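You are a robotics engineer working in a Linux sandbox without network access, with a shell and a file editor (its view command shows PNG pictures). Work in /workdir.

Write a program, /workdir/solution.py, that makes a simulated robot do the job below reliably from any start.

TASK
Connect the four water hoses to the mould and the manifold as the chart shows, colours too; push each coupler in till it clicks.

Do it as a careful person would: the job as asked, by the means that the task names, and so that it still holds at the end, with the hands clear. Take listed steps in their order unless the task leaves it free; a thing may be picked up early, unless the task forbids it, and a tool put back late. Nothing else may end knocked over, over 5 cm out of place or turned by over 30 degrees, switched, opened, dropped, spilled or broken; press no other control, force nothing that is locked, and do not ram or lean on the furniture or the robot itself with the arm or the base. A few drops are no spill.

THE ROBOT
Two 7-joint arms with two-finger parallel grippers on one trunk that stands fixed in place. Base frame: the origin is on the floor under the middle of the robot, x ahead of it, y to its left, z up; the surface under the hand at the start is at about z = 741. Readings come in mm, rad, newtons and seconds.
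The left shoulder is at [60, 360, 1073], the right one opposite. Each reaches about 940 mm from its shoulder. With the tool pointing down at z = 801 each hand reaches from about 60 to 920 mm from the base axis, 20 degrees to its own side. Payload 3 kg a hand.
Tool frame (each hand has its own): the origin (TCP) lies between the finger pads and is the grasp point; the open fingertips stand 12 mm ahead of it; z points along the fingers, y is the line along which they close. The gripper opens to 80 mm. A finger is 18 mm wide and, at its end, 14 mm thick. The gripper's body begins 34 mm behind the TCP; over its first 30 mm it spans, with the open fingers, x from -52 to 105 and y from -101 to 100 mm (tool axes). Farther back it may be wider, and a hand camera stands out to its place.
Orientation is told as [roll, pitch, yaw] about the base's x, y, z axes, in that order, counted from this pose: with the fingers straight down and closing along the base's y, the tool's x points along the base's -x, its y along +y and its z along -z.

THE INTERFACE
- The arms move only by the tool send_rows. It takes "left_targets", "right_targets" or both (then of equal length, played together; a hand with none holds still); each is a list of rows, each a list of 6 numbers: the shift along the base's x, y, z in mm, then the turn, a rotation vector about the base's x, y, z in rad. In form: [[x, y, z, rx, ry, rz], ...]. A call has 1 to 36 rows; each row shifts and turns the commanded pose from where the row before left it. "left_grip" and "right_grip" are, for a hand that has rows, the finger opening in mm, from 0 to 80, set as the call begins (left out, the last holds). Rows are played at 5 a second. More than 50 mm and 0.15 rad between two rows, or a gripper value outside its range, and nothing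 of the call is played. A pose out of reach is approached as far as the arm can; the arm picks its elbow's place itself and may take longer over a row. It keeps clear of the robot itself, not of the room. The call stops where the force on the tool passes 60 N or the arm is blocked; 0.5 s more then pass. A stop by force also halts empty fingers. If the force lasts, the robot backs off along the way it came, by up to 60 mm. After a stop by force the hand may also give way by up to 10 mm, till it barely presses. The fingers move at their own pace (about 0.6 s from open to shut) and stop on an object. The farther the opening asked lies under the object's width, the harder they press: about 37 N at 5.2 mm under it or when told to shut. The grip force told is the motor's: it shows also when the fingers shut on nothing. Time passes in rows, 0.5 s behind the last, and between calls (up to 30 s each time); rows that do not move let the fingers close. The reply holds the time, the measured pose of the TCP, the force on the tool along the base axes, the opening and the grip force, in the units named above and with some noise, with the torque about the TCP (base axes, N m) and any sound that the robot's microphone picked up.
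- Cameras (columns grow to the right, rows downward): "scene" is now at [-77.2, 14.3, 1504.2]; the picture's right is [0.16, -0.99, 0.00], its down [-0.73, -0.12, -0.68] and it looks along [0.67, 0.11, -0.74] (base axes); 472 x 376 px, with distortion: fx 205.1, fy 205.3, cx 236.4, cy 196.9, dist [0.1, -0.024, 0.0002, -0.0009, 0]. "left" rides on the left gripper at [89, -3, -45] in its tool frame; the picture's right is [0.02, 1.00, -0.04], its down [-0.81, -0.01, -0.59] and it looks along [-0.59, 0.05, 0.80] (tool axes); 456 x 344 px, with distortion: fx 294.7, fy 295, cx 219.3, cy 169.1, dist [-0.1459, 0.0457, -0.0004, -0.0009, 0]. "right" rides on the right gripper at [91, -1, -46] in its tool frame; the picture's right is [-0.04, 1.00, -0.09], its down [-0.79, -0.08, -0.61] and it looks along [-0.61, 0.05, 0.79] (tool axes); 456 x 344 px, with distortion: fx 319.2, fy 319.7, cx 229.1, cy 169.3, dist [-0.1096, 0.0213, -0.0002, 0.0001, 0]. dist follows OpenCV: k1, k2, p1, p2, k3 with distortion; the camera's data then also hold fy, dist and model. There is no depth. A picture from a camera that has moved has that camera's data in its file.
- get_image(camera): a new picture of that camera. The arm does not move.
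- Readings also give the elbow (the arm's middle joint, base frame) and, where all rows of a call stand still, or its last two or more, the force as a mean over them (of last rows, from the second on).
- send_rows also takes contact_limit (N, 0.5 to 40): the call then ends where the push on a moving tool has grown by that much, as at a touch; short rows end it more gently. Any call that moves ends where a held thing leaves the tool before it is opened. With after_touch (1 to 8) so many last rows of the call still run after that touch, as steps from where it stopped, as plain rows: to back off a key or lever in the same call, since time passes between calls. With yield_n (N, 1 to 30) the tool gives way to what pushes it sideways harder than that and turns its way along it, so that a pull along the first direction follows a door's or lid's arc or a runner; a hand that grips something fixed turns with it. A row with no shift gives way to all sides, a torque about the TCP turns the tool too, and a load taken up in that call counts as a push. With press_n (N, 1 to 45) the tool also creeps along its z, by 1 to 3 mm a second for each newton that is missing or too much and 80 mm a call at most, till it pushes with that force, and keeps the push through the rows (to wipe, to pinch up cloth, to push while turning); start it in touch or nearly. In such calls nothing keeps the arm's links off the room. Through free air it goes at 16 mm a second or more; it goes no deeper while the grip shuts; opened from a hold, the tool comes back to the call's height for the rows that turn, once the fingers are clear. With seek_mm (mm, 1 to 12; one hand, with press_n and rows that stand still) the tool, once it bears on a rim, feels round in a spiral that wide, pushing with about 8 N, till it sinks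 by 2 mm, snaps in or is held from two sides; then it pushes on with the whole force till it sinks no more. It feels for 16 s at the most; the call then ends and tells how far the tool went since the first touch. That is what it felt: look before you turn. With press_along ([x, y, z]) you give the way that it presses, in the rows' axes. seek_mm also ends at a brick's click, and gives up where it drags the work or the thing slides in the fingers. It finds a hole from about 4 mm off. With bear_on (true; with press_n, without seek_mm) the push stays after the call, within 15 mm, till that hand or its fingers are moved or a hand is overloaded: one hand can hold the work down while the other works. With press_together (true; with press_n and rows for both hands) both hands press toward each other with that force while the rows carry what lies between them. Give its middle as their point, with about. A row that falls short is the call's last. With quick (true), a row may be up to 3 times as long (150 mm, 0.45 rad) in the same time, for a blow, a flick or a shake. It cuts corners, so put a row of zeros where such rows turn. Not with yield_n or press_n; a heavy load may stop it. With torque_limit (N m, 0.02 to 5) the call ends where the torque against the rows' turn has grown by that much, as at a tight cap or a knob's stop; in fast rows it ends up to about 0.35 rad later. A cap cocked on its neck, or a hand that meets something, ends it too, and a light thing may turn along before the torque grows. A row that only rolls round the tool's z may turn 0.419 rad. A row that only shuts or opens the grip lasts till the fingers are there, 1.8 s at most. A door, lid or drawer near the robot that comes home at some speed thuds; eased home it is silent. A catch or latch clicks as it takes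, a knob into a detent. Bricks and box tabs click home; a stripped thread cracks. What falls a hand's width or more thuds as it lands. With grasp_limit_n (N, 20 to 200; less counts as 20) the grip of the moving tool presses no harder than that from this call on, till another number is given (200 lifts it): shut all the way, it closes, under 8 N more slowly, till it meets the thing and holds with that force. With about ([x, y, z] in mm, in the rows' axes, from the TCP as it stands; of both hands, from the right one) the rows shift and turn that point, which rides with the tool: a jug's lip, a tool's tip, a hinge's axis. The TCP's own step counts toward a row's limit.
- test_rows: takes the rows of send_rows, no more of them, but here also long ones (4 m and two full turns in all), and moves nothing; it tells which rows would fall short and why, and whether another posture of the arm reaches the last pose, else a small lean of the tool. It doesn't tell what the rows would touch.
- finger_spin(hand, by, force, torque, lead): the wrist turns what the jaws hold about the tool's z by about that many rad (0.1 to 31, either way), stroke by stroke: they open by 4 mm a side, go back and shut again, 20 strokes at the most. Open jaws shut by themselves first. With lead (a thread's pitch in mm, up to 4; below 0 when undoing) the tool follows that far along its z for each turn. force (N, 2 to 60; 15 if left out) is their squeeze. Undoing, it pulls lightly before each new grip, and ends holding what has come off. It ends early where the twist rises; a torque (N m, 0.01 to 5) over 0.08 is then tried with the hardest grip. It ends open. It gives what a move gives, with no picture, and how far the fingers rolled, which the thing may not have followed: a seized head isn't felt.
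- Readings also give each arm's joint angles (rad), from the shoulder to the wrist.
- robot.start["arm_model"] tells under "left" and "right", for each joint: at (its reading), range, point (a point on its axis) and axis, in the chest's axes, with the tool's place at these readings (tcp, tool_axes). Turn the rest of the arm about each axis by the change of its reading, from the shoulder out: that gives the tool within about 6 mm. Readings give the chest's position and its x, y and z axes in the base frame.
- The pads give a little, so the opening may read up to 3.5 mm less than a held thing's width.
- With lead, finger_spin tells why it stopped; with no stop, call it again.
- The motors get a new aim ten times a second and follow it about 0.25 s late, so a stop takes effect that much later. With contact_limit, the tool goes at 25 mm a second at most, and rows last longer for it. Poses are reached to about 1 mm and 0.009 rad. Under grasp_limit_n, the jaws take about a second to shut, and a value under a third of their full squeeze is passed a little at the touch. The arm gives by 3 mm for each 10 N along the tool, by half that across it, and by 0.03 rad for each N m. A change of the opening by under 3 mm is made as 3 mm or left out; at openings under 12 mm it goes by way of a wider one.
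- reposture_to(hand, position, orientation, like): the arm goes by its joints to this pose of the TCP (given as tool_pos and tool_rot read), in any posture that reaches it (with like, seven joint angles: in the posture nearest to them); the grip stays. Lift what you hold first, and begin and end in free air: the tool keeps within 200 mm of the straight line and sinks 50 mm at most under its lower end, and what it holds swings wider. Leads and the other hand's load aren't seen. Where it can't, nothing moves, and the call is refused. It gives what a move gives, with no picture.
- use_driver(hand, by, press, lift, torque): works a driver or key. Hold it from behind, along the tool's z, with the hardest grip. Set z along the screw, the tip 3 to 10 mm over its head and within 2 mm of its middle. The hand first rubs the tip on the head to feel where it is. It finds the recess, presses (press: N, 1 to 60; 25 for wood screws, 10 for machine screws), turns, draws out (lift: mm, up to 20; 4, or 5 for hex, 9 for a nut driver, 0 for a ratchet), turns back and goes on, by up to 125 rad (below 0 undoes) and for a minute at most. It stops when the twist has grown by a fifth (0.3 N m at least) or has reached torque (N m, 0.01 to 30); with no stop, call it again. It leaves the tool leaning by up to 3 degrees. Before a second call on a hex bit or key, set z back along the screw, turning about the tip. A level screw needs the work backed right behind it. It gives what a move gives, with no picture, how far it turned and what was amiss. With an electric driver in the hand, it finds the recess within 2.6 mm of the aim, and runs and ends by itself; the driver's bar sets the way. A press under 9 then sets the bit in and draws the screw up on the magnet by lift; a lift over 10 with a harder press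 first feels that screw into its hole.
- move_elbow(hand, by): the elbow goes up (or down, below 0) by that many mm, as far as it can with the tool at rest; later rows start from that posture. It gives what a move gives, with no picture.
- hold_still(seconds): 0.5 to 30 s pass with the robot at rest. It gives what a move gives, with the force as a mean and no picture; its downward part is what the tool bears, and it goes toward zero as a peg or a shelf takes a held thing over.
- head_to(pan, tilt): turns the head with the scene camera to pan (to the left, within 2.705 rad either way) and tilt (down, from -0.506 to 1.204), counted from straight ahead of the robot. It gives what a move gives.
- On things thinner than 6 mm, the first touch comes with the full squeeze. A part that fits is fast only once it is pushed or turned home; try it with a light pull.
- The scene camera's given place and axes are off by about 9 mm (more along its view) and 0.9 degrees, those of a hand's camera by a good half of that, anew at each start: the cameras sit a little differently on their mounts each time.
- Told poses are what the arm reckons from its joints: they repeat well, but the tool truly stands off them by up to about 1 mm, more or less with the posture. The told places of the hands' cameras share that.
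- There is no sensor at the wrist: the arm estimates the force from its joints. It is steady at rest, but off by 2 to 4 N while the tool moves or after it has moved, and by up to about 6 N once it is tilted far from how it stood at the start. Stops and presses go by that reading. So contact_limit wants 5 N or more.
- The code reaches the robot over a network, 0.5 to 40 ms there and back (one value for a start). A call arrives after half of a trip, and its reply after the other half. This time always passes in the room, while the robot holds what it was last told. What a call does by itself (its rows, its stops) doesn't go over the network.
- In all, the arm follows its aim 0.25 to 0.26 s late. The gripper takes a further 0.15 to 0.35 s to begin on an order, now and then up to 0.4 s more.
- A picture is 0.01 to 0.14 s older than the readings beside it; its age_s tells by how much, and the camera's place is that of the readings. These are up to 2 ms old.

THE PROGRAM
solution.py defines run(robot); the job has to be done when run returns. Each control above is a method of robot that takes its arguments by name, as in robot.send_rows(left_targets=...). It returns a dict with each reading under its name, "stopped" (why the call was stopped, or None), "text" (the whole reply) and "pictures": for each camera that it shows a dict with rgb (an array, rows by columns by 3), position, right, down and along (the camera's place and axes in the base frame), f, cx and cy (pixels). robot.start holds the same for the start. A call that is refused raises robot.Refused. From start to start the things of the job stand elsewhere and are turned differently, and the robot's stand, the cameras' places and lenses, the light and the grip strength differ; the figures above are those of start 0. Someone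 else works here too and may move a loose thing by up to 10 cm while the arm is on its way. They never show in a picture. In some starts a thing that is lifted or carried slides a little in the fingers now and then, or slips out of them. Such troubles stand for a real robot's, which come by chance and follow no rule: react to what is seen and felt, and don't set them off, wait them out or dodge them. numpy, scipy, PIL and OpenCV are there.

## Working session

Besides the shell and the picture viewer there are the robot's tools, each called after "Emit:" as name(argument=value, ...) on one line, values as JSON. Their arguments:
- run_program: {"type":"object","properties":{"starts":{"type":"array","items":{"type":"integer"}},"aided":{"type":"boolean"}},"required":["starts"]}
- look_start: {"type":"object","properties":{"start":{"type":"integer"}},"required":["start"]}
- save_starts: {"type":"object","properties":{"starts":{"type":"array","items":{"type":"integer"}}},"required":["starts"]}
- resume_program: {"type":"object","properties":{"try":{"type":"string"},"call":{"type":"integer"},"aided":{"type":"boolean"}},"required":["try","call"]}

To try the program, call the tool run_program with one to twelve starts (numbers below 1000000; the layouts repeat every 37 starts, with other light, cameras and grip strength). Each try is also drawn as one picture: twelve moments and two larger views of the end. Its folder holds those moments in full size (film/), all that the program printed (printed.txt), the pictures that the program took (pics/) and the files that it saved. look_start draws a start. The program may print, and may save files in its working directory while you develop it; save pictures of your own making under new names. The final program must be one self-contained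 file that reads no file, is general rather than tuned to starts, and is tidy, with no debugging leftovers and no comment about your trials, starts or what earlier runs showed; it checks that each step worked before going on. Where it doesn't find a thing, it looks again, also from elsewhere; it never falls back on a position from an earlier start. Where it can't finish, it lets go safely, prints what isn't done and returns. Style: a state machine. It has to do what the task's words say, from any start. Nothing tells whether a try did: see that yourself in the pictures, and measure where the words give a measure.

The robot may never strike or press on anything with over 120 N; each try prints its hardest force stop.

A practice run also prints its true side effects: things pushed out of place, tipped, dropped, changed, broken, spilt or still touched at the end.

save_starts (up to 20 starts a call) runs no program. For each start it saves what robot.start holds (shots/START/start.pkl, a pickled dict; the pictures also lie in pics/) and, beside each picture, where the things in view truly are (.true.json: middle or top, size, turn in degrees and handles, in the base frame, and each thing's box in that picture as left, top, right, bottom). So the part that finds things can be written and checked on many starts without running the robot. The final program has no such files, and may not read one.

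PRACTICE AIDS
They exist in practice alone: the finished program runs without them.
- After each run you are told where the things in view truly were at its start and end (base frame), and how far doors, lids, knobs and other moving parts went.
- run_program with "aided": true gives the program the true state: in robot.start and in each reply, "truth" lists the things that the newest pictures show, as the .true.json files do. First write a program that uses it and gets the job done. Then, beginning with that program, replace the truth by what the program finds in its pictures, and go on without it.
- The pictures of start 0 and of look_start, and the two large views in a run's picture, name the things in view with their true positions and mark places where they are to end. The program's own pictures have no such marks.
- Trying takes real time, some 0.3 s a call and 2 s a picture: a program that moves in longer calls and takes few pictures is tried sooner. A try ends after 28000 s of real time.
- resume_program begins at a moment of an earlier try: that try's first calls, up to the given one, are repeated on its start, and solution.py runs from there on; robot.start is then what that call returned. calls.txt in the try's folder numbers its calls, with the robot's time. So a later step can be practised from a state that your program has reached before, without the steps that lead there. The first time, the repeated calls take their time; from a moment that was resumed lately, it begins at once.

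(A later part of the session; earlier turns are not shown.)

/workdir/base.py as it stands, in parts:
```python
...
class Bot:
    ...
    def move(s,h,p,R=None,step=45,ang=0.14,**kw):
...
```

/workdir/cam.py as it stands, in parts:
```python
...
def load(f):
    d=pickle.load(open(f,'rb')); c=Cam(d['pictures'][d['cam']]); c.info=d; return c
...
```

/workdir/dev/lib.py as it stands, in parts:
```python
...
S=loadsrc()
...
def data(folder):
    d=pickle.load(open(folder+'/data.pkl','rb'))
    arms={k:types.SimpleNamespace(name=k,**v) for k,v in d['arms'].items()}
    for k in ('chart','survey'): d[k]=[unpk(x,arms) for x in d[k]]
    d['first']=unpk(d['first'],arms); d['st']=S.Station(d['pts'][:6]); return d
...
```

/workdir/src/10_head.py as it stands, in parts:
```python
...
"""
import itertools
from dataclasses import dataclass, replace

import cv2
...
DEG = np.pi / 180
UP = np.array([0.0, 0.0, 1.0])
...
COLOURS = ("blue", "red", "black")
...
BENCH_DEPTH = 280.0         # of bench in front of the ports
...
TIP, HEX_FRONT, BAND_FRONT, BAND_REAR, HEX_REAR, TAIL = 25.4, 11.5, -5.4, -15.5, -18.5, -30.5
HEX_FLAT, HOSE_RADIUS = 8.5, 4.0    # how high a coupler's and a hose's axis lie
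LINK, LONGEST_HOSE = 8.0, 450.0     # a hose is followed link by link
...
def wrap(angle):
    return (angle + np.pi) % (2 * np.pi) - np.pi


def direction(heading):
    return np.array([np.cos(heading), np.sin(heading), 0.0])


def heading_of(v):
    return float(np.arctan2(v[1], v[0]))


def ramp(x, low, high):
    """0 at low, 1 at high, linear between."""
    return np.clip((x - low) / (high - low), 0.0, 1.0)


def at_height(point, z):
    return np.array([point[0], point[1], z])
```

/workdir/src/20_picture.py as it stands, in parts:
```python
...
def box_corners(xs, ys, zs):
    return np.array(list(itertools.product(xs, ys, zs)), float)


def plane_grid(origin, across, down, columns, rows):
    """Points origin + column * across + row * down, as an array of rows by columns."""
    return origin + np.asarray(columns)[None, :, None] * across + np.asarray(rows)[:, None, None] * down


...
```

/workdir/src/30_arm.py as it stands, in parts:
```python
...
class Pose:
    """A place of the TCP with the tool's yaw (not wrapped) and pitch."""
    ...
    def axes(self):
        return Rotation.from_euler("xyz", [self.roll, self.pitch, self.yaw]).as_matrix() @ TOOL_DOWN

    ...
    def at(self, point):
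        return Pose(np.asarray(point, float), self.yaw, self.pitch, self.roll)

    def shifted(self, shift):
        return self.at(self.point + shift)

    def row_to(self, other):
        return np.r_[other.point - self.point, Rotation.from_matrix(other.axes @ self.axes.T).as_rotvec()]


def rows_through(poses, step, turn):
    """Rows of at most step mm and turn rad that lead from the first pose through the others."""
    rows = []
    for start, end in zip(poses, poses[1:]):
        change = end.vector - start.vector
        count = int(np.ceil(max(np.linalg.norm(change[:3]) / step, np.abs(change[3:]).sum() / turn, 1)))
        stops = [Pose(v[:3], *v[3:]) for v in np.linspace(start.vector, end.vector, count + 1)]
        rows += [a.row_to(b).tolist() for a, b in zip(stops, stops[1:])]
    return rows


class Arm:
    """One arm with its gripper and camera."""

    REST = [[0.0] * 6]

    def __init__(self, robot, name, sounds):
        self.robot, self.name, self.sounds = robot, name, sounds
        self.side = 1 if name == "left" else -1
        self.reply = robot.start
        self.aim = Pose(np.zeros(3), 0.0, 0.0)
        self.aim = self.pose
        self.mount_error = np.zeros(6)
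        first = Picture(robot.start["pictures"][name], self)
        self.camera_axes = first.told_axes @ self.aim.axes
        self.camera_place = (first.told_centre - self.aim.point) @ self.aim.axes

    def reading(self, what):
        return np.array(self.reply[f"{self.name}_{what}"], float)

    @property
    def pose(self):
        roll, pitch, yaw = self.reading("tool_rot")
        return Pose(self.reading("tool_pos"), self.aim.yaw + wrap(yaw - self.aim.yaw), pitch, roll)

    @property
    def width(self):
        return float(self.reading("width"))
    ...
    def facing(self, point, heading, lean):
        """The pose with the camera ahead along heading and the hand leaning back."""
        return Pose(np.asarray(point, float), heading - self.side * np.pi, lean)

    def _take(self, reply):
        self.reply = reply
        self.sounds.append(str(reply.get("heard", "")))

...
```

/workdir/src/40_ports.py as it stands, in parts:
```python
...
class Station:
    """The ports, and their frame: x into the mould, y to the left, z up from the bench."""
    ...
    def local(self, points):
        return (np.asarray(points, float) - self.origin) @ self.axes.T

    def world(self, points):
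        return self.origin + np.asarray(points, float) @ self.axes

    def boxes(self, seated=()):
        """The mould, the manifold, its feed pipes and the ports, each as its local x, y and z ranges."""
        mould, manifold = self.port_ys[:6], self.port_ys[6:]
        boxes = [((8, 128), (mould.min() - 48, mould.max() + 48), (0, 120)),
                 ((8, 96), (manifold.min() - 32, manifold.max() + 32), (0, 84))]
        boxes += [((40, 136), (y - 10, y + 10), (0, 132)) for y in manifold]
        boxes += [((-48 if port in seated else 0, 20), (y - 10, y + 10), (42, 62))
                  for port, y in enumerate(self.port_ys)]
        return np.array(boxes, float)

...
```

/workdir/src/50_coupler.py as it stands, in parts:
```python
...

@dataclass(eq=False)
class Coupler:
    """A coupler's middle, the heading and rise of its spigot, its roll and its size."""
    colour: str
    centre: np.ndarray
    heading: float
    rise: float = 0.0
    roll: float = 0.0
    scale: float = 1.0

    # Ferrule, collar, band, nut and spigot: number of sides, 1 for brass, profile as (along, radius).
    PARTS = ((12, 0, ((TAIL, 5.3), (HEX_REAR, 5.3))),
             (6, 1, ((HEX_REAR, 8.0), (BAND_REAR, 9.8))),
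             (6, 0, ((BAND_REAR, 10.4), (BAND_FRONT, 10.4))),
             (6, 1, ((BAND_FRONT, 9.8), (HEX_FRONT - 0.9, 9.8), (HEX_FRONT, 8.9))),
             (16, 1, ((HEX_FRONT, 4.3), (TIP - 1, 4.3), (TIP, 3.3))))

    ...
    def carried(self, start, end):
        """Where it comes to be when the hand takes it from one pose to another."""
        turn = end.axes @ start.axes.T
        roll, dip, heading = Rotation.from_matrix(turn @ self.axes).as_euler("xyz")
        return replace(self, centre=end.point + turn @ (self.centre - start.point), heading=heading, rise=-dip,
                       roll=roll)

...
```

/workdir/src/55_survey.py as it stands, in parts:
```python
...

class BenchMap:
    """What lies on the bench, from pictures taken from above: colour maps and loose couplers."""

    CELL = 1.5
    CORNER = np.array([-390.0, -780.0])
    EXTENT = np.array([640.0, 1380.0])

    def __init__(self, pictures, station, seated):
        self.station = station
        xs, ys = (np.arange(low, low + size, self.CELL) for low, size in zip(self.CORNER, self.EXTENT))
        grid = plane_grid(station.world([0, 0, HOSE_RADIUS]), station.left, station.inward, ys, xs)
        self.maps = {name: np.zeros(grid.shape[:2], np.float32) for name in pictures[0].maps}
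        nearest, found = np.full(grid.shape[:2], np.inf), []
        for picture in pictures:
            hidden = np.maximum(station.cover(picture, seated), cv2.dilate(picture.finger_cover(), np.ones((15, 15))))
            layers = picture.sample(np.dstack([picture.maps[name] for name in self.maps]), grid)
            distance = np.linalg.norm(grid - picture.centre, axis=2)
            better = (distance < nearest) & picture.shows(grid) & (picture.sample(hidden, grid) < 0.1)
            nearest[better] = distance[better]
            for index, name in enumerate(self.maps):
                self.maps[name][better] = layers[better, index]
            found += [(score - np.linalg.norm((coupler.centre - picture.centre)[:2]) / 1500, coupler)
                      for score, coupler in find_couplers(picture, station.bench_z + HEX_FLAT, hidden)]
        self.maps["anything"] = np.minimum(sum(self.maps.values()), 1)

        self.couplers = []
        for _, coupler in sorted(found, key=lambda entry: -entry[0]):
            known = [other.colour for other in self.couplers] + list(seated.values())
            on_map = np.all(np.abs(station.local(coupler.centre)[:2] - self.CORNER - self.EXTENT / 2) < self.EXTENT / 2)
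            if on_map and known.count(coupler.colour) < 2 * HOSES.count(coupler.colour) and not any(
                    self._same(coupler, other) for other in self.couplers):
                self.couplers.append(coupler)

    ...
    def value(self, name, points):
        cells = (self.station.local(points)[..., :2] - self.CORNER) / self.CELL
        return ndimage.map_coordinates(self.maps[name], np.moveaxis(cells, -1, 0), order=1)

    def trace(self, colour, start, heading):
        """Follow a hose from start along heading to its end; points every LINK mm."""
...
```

```bash
cd /workdir && cat > /tmp/a.py <<'E'
import sys; sys.path.insert(0,'/workdir/dev')
from lib import *
np.set_printoptions(precision=1,suppress=True,linewidth=200)
A=[]
for f in sorted(glob.glob('/workdir/runs/0*/data.pkl')):
    d=pickle.load(open(f,'rb'))
    for a in d['arms'].values(): A.append(np.r_[a['camera_place'],np.degrees(np.arctan2(-a['camera_axes'][2,0],a['camera_axes'][2,2])),a['mount_error'][:3]])
A=np.array(A); print(A.min(0),A.max(0))
E
python /tmp/a.py
```

```text
[ 82.7  -5.8 -48.2  29.4  -4.2  -7.9 -10.6] [ 94.5   5.8 -42.8  39.2   4.6   8.9  12. ]
```

```bash
cd /workdir && python - <<'E'
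f='src/30_arm.py'; s=open(f).read()
old=s[s.index("def rows_through"):s.index("class Arm")]
new='''def poses_along(poses, step, turn):
    """The way through the poses, cut into pieces of at most step mm and turn rad."""
    way = [poses[0]]
    for start, end in zip(poses, poses[1:]):
        change = end.vector - start.vector
        count = int(np.ceil(max(np.linalg.norm(change[:3]) / step, np.abs(change[3:]).sum() / turn, 1)))
        way += [Pose(v[:3], *v[3:]) for v in np.linspace(start.vector, end.vector, count + 1)[1:]]
    return way


def rows_through(poses, step, turn):
    way = poses_along(poses, step, turn)
    return [start.row_to(end).tolist() for start, end in zip(way, way[1:])]


def box_shell(xs, ys, zs):
    """Points on the faces of a box, about 10 mm apart."""
    points = box_corners(*(np.linspace(low, high, int((high - low) // 10) + 2) for low, high in (xs, ys, zs)))
    return points[np.any((points == points.min(0)) | (points == points.max(0)), axis=1)]


'''
s=s.replace(old,new)
s=s.replace('''        self.camera_place = (first.told_centre - self.aim.point) @ self.aim.axes
''','''        self.camera_place = (first.told_centre - self.aim.point) @ self.aim.axes
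        self.body = np.concatenate([box_shell((-22, 22), (-101, 101), (-95, -34)),
                                    box_shell((-52, -25), (-16, 16), (-80, -43)),
                                    box_shell((22, 80), (-16, 16), (-70, -61)),
                                    self.camera_place + box_shell((-15, 15), (-2, 24), (-29, -3)) @ self.camera_axes])

        model = robot.start["arm_model"][name]
        shoulder, elbow, wrist = np.array(model["point"], float)[[0, 3, 4]]
        self.shoulder = robot.start["chest position"] + shoulder @ np.array(robot.start["chest axes"])
        self.span = np.linalg.norm(elbow - shoulder) + np.linalg.norm(wrist - elbow)
        self.wrist = (wrist - model["tcp"]) @ self.aim.axes
''')
s=s.replace('''    def _take(self''','''    def heading(self, pose):
        return pose.yaw + self.side * np.pi

    def outline(self, pose, opening):
        """Points on the hand's surface."""
        gap = opening / 2
        fingers = np.r_[box_corners((-9, 9), np.linspace(-gap - 14, gap + 14, 8), (0, 12)),
                        box_corners((-11, 11), np.linspace(-gap - 26, gap + 26, 9), (-22, -10))]
        return pose.point + np.r_[self.body, fingers] @ pose.axes.T

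    def within_reach(self, pose):
        """A quick guess; can_go asks the robot."""
        x, y, z = (self.shoulder - pose.point) @ pose.axes
        return np.hypot(np.hypot(x, y) - np.hypot(*self.wrist[:2]), z - self.wrist[2]) < self.span - 12

    def _take(self''')
s=s.replace('''self.sounds.append(str(reply.get("heard", "")))''','''self.sounds += re.findall("snap|pop", str(reply.get("heard", "")))''')
open(f,'w').write(s)
f='src/10_head.py'; s=open(f).read()
s=s.replace("import itertools\n","import itertools\nimport re\n"); open(f,'w').write(s)

f='src/55_survey.py'; s=open(f).read()
s=s.replace('''class BenchMap:''','''@dataclass(eq=False)
class LooseEnd:
    """A coupler that is not plugged in, its hose from there on, and the port that holds the other end."""
    coupler: Coupler
    hose: np.ndarray
    anchor: int = None
    in_sight: bool = True


def coupler_at_end(colour, hose):
    """The coupler that must lie at the last point of a hose."""
    heading = heading_of(hose[-1] - hose[max(-len(hose), -4)])
    return Coupler(colour, hose[-1] - TAIL * direction(heading) + (HEX_FLAT - HOSE_RADIUS) * UP, heading)


class BenchMap:''')
s=s.rstrip('\n')+'''

    def loose_ends(self, colour, anchors, free_hoses):
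        """The loose ends of one colour: one for each of the anchor ports and two for each free hose."""
        couplers = [coupler for coupler in self.couplers if coupler.colour == colour]
        tails = {coupler: coupler.point(TAIL) for coupler in couplers}
        hoses = {coupler: self.trace(colour, tails[coupler], coupler.heading + np.pi) for coupler in couplers}
        tails.update({port: self.station.seated_tail(port) for port in anchors})

        def distances(coupler, other):
            return np.linalg.norm((hoses[coupler] - tails[other])[:, :2], axis=1)

        def gap(pair):
            if None in pair:
                return 70.0
            return min(distances(one, other).min() for one, other in (pair, pair[::-1]) if one in hoses)

        count = len(anchors)
        padded = couplers + [None] * (count + 2 * free_hoses - len(couplers))
        pairings = [list(zip(order, anchors)) + list(zip(order[count::2], order[count + 1::2]))
                    for order in itertools.permutations(padded)]
        ends = []
        for pair in min(pairings, key=lambda pairs: sum(map(gap, pairs))):
            anchor = pair[1] if pair[1] in anchors else None
            for one, other in (pair, pair[::-1]):
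                if one in hoses:
                    last = distances(one, other).argmin() if gap(pair) < 30 else len(hoses[one])
                    ends.append(LooseEnd(one, hoses[one][:max(last, 20) + 1], anchor))
                elif one is None and other is not None:
                    hose = hoses[other] if anchor is None else self.trace(colour, tails[other],
                                                                          self.station.heading + np.pi)
                    ends.append(LooseEnd(coupler_at_end(colour, hose), hose[::-1], anchor, in_sight=False))
        return ends


'''
open(f,'w').write(s)
f='src/40_ports.py'; s=open(f).read()
s=s.replace('''    def boxes(self''','''    def seated_tail(self, port):
        """Where the hose leaves a coupler that sits in the port."""
        return self.ports[port] + (TAIL - HEX_FRONT) * self.inward

    def boxes(self''')
open(f,'w').write(s)
E
cat > src/60_plan.py <<'E'
# ---------------------------------------------------------------- choosing the next move

GRIP_BACK, GRIP_RISE, GRIP_OPENING = 4.0, 7.3, 29.0     # the TCP from a coupler's middle; the open fingers
LEANS = (25 * DEG, 33 * DEG)
CARRY_HEIGHT, CHECK_HEIGHT, CHECK_DEPTH = 115.0, 80.0, 125.0
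LANES = (150.0, 200.0, 250.0)       # how far in front of the ports a hose is towed
ROOM = 7.0                          # that the hand keeps from fixed parts


@dataclass(eq=False)
class Move:
    """Take hold at grasp and follow route: to plug the coupler into port, or with no port only to shift it."""
    cost: float
    end: LooseEnd
    arm: Arm
    grasp: Pose
    route: list
    port: int = None
    link: int = None        # where the hose is held, if not by its coupler
    opening: float = GRIP_OPENING


def grip_on(arm, coupler, lean, near_heading):
    """The pose that grips a coupler, with the wrist turned as near to near_heading as may be."""
    point = coupler.centre - GRIP_BACK * direction(coupler.heading) + GRIP_RISE * UP
    return arm.facing(point, near_heading + wrap(coupler.heading - near_heading), lean + coupler.rise)


def towed(hose, track):
    """Where a hose lies after its first point was led along the track."""
    chain = [complex(x, y) for x, y, _ in hose]
    for x, y, _ in track:
        chain[0] = complex(x, y)
        for k in range(1, len(chain)):
            link = chain[k] - chain[k - 1]
            if abs(link) <= LINK:
                break
            chain[k] = chain[k - 1] + link * LINK / abs(link)
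    return np.c_[np.real(chain), np.imag(chain), hose[:, 2]]


class Planner:
    """Ranks the moves that the bench allows."""

    def __init__(self, station, circuit, seated, arms, bench, failures):
        self.station, self.seated, self.arms, self.bench, self.failures = station, seated, arms, bench, failures
        self.mates = {a: b for _, *ports in circuit for a, b in (ports, ports[::-1])}
        self.free_ports, self.ends, self.missing = {}, [], 0
        for colour in COLOURS:
            ports = [port for link in circuit if link[0] == colour for port in link[1:] if port not in seated]
            anchors = [self.mates[port] for port in ports if self.mates[port] in seated]
            self.free_ports[colour] = [port for port in ports if self.mates[port] not in seated]
            ends = bench.loose_ends(colour, anchors, len(self.free_ports[colour]) // 2)
            self.missing += len(ports) - sum(end.in_sight for end in ends)
            self.ends += ends

    def moves(self):
        """Moves, the best first: a begun hose before the others, the long ones before the black, right before left."""
        def turn_of(end):
            on_left = self.station.local(end.hose)[:, 1].mean() > 0
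            return 0 if end.anchor is not None else 1 if end.coupler.colour != "black" else 2 + on_left

        for _, group in itertools.groupby(sorted(self.ends, key=turn_of), key=turn_of):
            ends = list(group)
            for propose in (self.plugs, self.shifts):
                yield from sorted((move for end in ends for move in propose(end)), key=lambda move: move.cost)[:12]

    def ports_for(self, end):
        return self.free_ports[end.coupler.colour] if end.anchor is None else [self.mates[end.anchor]]

    def room(self, arm, pose, opening, also_seated=()):
        return self.station.room(arm.outline(pose, opening), [*self.seated, *also_seated])

    def clutter(self, pose, opening, own):
        """The area in mm2 that other things take up under and between the fingers; own is (points, radius) pairs."""
        spots = plane_grid(pose.point, direction(pose.yaw), direction(pose.yaw + np.pi / 2), np.arange(-14, 15, 2),
                           np.arange(-opening / 2 - 15, opening / 2 + 16, 2)).reshape(-1, 3)
        for points, radius in own:
            spots = spots[np.linalg.norm((spots[:, None] - points)[..., :2], axis=2).min(1) > radius]
        return 4 * self.bench.value("anything", spots).sum()

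    def failed_before(self, grasp):
        return sum(np.linalg.norm(grasp.point - point) < 15 for point in self.failures)

    def plug_pose(self, arm, port, lean, heading):
        middle = self.station.ports[port] + (12 - HEX_FRONT) * self.station.inward
        return grip_on(arm, Coupler("", middle, heading), lean, heading)

    def turn_to_plug(self, coupler, hose, anchor):
        """The turn of a hose's second coupler that leaves the hose in a plain arc, without a loop."""
        steps = np.diff(np.r_[hose[::3], [self.station.ports[anchor]]], axis=0)
        headings = np.r_[coupler.heading + np.pi, np.arctan2(steps[:, 1], steps[:, 0]), self.station.heading]
        side = np.sign(self.station.port_ys[self.mates[anchor]] - self.station.port_ys[anchor])
        return wrap(np.diff(headings)).sum() - side * np.pi

    def leash(self, end, link=0):
        """How far from its anchor port this point of the hose may be taken."""
        if end.anchor is None:
            return np.inf
        rest = np.linalg.norm((end.hose[-1] - self.station.seated_tail(end.anchor))[:2])
        return (len(end.hose) - 1 - link) * LINK + rest - 35

    def route(self, arm, grasp, goal, lane, end, link=0, overshoot=0.0):
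        """Poses that lead from grasp out to the lane and along it to goal."""
        (x, y, _), (goal_x, goal_y, _) = self.station.local([grasp.point, goal.point])
        entry = np.array([min(x, -lane), y, CARRY_HEIGHT])
        if end.anchor is not None:
            tail_x, tail_y, _ = self.station.local(self.station.seated_tail(end.anchor))
            reach = entry - [tail_x, tail_y, CARRY_HEIGHT]
            entry -= reach * max(0.0, 1 - self.leash(end, link) / np.linalg.norm(reach))
        route = [grasp.shifted(45 * UP), grasp.at(self.station.world(entry))]
        if lane > LANES[0] or overshoot:
            route.append(goal.at(self.station.world([min(goal_x, -lane), goal_y + overshoot, CARRY_HEIGHT])))
        return route + [goal.at(self.station.world([goal_x, goal_y, CARRY_HEIGHT])), goal]

    def is_passable(self, move):
        """Whether the hand gets along the route; the first lift is made higher if that helps."""
        for lift in (45.0, CARRY_HEIGHT):
            move.route[0] = move.grasp.shifted(lift * UP)
            if all(self.room(move.arm, pose, 20) > ROOM - 2 for pose in poses_along(move.route, 15, 0.15)):
                return True
        return False

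    def awkwardness(self, coupler, end, ports, also_seated=()):
        """How bad a place this would be for a coupler that is still to be plugged into one of the ports."""
        grips = [(arm, grip_on(arm, coupler, LEANS[0], 0.0)) for arm in self.arms]
        served = any(arm.within_reach(grip) and arm.within_reach(self.plug_pose(arm, port, LEANS[0], 0.0))
                     for arm, grip in grips for port in ports)
        arm, grip = grips[0]
        gone = [(end.hose, 9), (end.coupler.point(np.array([-15, 0, 15])), 16),
                (coupler_at_end("", end.hose).point(np.array([-15, 0, 15])), 18)]
        return (2.0 * (not served) + 1.5 * ramp(self.room(arm, grip, GRIP_OPENING, also_seated), 35, 0)
                + ramp(self.clutter(grip, 70, gone), 0, 300)
                + ramp(-self.station.local(coupler.centre)[0], BENCH_DEPTH - 40, BENCH_DEPTH))

    def coupler_grasps(self, end):
        """(cost, arm, grasp) for the arms that can take the coupler as it lies."""
        own = [(end.coupler.point(np.arange(TAIL, TIP, 4)), 14.5)]
        for arm in self.arms if end.in_sight else ():
            for lean in LEANS:
                grasp = grip_on(arm, end.coupler, lean, self.station.heading)
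                clutter = self.clutter(grasp, GRIP_OPENING, own)
                if (clutter < 40 and arm.within_reach(grasp) and self.room(arm, grasp, GRIP_OPENING) > ROOM
                        and self.failed_before(grasp) < 2):
                    stretch = np.linalg.norm(grasp.point - arm.shoulder)
                    yield clutter / 80 + stretch / 1000 + self.failed_before(grasp), arm, grasp
                    break

    def hose_grasps(self, end):
        """(cost, arm, grasp, link, opening) for the best holds on the hose near its coupler."""
        holds = [(link * LINK / 100 + abs(lean) / 20 + abs(skew) / 40, link, lean * DEG, skew * DEG)
                 for link in range(3, min(len(end.hose) - 3, 36), 2) for lean in (0, 15, -15, 30)
                 for skew in (0, 25, -25, 50, -50)]
        for cost, link, lean, skew in sorted(holds):
            if self.leash(end, link) < 70:
                continue
            along = heading_of(end.hose[link - 2] - end.hose[link + 2])
            opening = 24 + 30 * abs(np.tan(skew))
            for arm, heading in itertools.product(self.arms, (along + skew, along + skew + np.pi)):
                heading = arm.side * 2.0 + wrap(heading - arm.side * 2.0)
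                height = 0.5 + 12 * np.cos(lean) + 9 * abs(np.sin(lean))
                grasp = arm.facing(at_height(end.hose[link], self.station.bench_z + height), heading, lean)
                if arm.within_reach(grasp) and self.room(arm, grasp, opening) > ROOM:
                    clutter = self.clutter(grasp, opening, [(end.hose[max(link - 7, 0):link + 8], 9)])
                    stretch = np.linalg.norm(grasp.point - arm.shoulder)
                    if clutter < 40 and not self.failed_before(grasp):
                        yield cost + clutter / 80 + stretch / 1000, arm, grasp, link, opening

    def plugs(self, end):
        """Moves that plug this end in."""
        for (cost, arm, grasp), port in itertools.product(self.coupler_grasps(end), self.ports_for(end)):
            plug = self.plug_pose(arm, port, grasp.pitch, self.station.heading)
            if not arm.within_reach(plug):
                continue
            cost += np.linalg.norm(plug.point - arm.shoulder) / 1000 + np.linalg.norm(plug.point - grasp.point) / 400
            goal = plug.at(self.station.world([-CHECK_DEPTH, self.station.port_ys[port], CHECK_HEIGHT]))
            if end.anchor is not None:
                grasp = replace(grasp, yaw=goal.yaw - self.turn_to_plug(end.coupler, end.hose, end.anchor))
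                yield Move(cost, end, arm, grasp, self.route(arm, grasp, goal, LANES[0], end), port)
                continue
            side = np.sign(self.station.port_ys[self.mates[port]] - self.station.port_ys[port])
            options = []
            for lane, overshoot in [(lane, 0.0) for lane in LANES] + [(LANES[1], side * by) for by in (150, 300)]:
                route = self.route(arm, grasp, goal, lane, end, overshoot=overshoot)
                tails = [pose.point + (TAIL + GRIP_BACK) * direction(arm.heading(pose))
                         for pose in poses_along([grasp, *route, plug], 12, 1)]
                hose = towed(end.hose, tails)
                other = coupler_at_end("", hose)
                turn = abs(self.turn_to_plug(other, hose[::-1], port))
                if all(map(arm.within_reach, route)):
                    options.append((self.awkwardness(other, end, [self.mates[port]], [port]) + lane / 600
                                    + abs(overshoot) / 300 + 1.5 * ramp(turn, 150 * DEG, 250 * DEG), route))
            if options:
                extra, route = min(options, key=lambda option: option[0])
                yield Move(cost + extra, end, arm, grasp, route, port)

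    def shifts(self, end):
        """Moves that bring this end to where it can be taken and plugged in."""
        holds = [(cost, arm, grasp, None, GRIP_OPENING) for cost, arm, grasp in self.coupler_grasps(end)]
        ports = self.ports_for(end)
        for cost, arm, grasp, link, opening in holds + list(itertools.islice(self.hose_grasps(end), 6)):
            x, y, z = self.station.local(grasp.point)
            turn = wrap(self.station.heading - end.coupler.heading)
            if end.anchor is not None:
                turn = self.turn_to_plug(end.coupler, end.hose, end.anchor)
            turn = np.clip(turn, -2.0, 2.0) if link is None else 0.0
            options = []
            for depth, aside in itertools.product((140, 175, 210, 245), range(-400, 401, 40)):
                goal = Pose(self.station.world([-depth, y + aside, z + 4]), grasp.yaw + turn, grasp.pitch)
                travel = np.linalg.norm(goal.point - grasp.point)
                pull = 0 if end.anchor is None else np.linalg.norm(goal.point - self.station.seated_tail(end.anchor))
                if (travel < 40 or pull > self.leash(end, link or 0) - 20 * abs(turn) or not arm.within_reach(goal)
                        or abs(y + aside + 90) > 560 or self.room(arm, goal, opening) < ROOM):
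                    continue
                route = self.route(arm, grasp, goal, LANES[0], end, link or 0)
                places = [end.coupler.carried(grasp, goal)] if link is None or link < 12 else []
                if link is not None:
                    track = [pose.point for pose in poses_along([grasp, *route], 12, 1)]
                    places.append(coupler_at_end("", towed(end.hose[link::-1], track)))
                away = np.linalg.norm(self.station.ports[ports] - places[-1].centre, axis=1).min()
                options.append((2 * np.mean([self.awkwardness(place, end, ports) for place in places])
                                + travel / 600 + away / 800, route))
            if options:
                extra, route = min(options, key=lambda option: option[0])
                yield Move(cost + extra, end, arm, grasp, route, None, link, opening)


E
cat > /tmp/b.py <<'E'
import sys,time; sys.path.insert(0,'/workdir/dev')
from lib import *
rob=types.SimpleNamespace(start=pickle.load(open('/workdir/shots/0/start.pkl','rb')))
arms=[S.Arm(rob,n,[]) for n in ('left','right')]; print(arms[0].shoulder,arms[0].span,arms[0].wrist,len(arms[0].body))
C=[('black',0,2),('black',1,4),('blue',3,6),('red',5,7)]
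for f in ['009_start0','009_start14']+[f'010_start{s}' for s in (1,3,4,7,9,10)]:
    d=data('/workdir/runs/'+f); st=S.Station(d['pts'])
    B=S.BenchMap(d['survey'],st,{}); t=time.time(); P=S.Planner(st,C,{},arms,B,[]); m=next(P.moves())
    print(f,'missing',P.missing,'first',m.end.coupler.colour,m.arm.name,m.port,round(m.cost,2),P.is_passable(m),round(time.time()-t,1))
    o=[]
    for e in P.ends:
        t=time.time(); pl=sorted(P.plugs(e),key=lambda m:m.cost) or sorted(P.shifts(e),key=lambda m:m.cost)
        m=pl[0] if pl else None
        o.append(f"{e.coupler.colour[:3]}{st.local(e.coupler.centre)[:2].round().astype(int)}:"+(f"{m.arm.name[0]} p{m.port} l{m.link} {m.cost:.1f} {time.time()-t:.0f}s" if m else '-'))
    print('   ',' | '.join(o).replace('None','-'))
E
python /tmp/b.py
```

```text
[  60.272  359.988 1073.   ] 719.312265175269 [  87.3   10.6 -207. ] 796
009_start0 missing 0 first red right 5 2.66 True 0.9
    blu[-105  144]:l p- l3 2.4 3s | blu[ -13 -298]:l p- l19 4.2 2s | red[-52  -3]:r p- l27 4.1 2s | red[-120 -436]:r p5 l- 2.7 0s | bla[ -69 -489]:r p4 l- 4.3 0s | bla[ -47 -402]:l p1 l- 3.1 0s | bla[  6 315]:l p2 l- 2.5 0s | bla[ 17 257]:l p- l9 1.7 3s
009_start14 missing 0 first red right 7 2.31 True 0.8
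    blu[ -69 -278]:r p- l3 1.3 4s | blu[-14 134]:l p- l17 2.6 2s | red[-184 -233]:r p7 l- 2.3 0s | red[-242  201]:l p- l5 1.6 2s | bla[-121  288]:l p0 l- 2.3 0s | bla[-83 207]:l p2 l- 2.3 0s | bla[  -6 -387]:r p1 l- 3.6 0s | bla[  58 -454]:r p1 l- 4.1 0s
010_start1 missing 0 first blue right 6 1.77 True 0.9
    blu[-77  62]:l p3 l- 2.0 0s | blu[ -92 -285]:r p6 l- 1.8 0s | red[ -76 -398]:r p- l9 1.7 3s | red[-228    1]:r p5 l- 3.2 0s | bla[ -26 -322]:r p1 l- 3.7 0s | bla[ -25 -393]:r p1 l- 3.9 0s | bla[ 68 255]:l p- l9 1.8 2s | bla[ 76 355]:l p2 l- 2.5 0s
010_start3 missing 0 first blue right 6 1.89 True 0.9
    blu[-104  245]:r p6 l- 3.0 0s | blu[-151 -199]:r p6 l- 1.9 0s | red[-186  108]:r p7 l- 2.8 0s | red[-222 -265]:r p7 l- 3.1 0s | bla[ 61 308]:l p2 l- 2.6 0s | bla[ 32 222]:l p- l3 1.5 3s | bla[ -10 -455]:r p- l3 1.5 2s | bla[   4 -408]:r p- l11 2.0 2s
010_start4 missing 0 first blue right 6 1.83 True 0.9
    blu[-109   78]:l p3 l- 1.8 0s | blu[ -68 -299]:r p6 l- 1.8 0s | red[-179 -285]:r p7 l- 2.3 0s | red[-170  121]:l p- l7 1.5 3s | bla[-88 222]:l p4 l- 2.4 0s | bla[-51 140]:l p2 l- 1.8 0s | bla[  83 -463]:r p1 l- 4.2 0s | bla[  19 -401]:r p1 l- 4.0 0s
010_start7 missing 0 first red right 7 3.3 True 0.9
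    blu[-105  225]:l p3 l- 5.0 0s | blu[-107 -156]:l p3 l- 3.7 0s | red[-227 -222]:r p7 l- 3.3 0s | red[-252  193]:r p7 l- 3.3 0s | bla[ 10 294]:l p2 l- 2.6 0s | bla[ 29 206]:l p- l13 2.1 2s | bla[  28 -476]:r p- l3 1.7 3s | bla[  86 -406]:r p- l17 2.8 2s
010_start9 missing 0 first red right 7 1.89 True 0.8
    blu[-71  97]:r p- l11 3.3 3s | blu[ -43 -349]:r p- l9 2.6 3s | red[-115 -306]:r p7 l- 1.9 0s | red[-167  139]:r p7 l- 3.1 0s | bla[  2 344]:l p2 l- 2.7 0s | bla[-54 176]:l p2 l- 2.2 0s | bla[  50 -491]:r p1 l- 3.4 0s | bla[  48 -371]:r p- l11 2.2 2s
010_start10 missing 0 first red right 7 2.38 True 0.9
    blu[-61 138]:l p- l3 2.7 2s | blu[-119 -306]:r p3 l- 2.5 0s | red[-231  191]:r p7 l- 3.2 0s | red[-269 -236]:r p7 l- 2.4 0s | bla[ 82 325]:l p- l3 1.7 2s | bla[ 27 270]:l p2 l- 2.4 0s | bla[  70 -542]:r p1 l- 3.4 0s | bla[ 123 -504]:r p1 l- 3.5 0s
```

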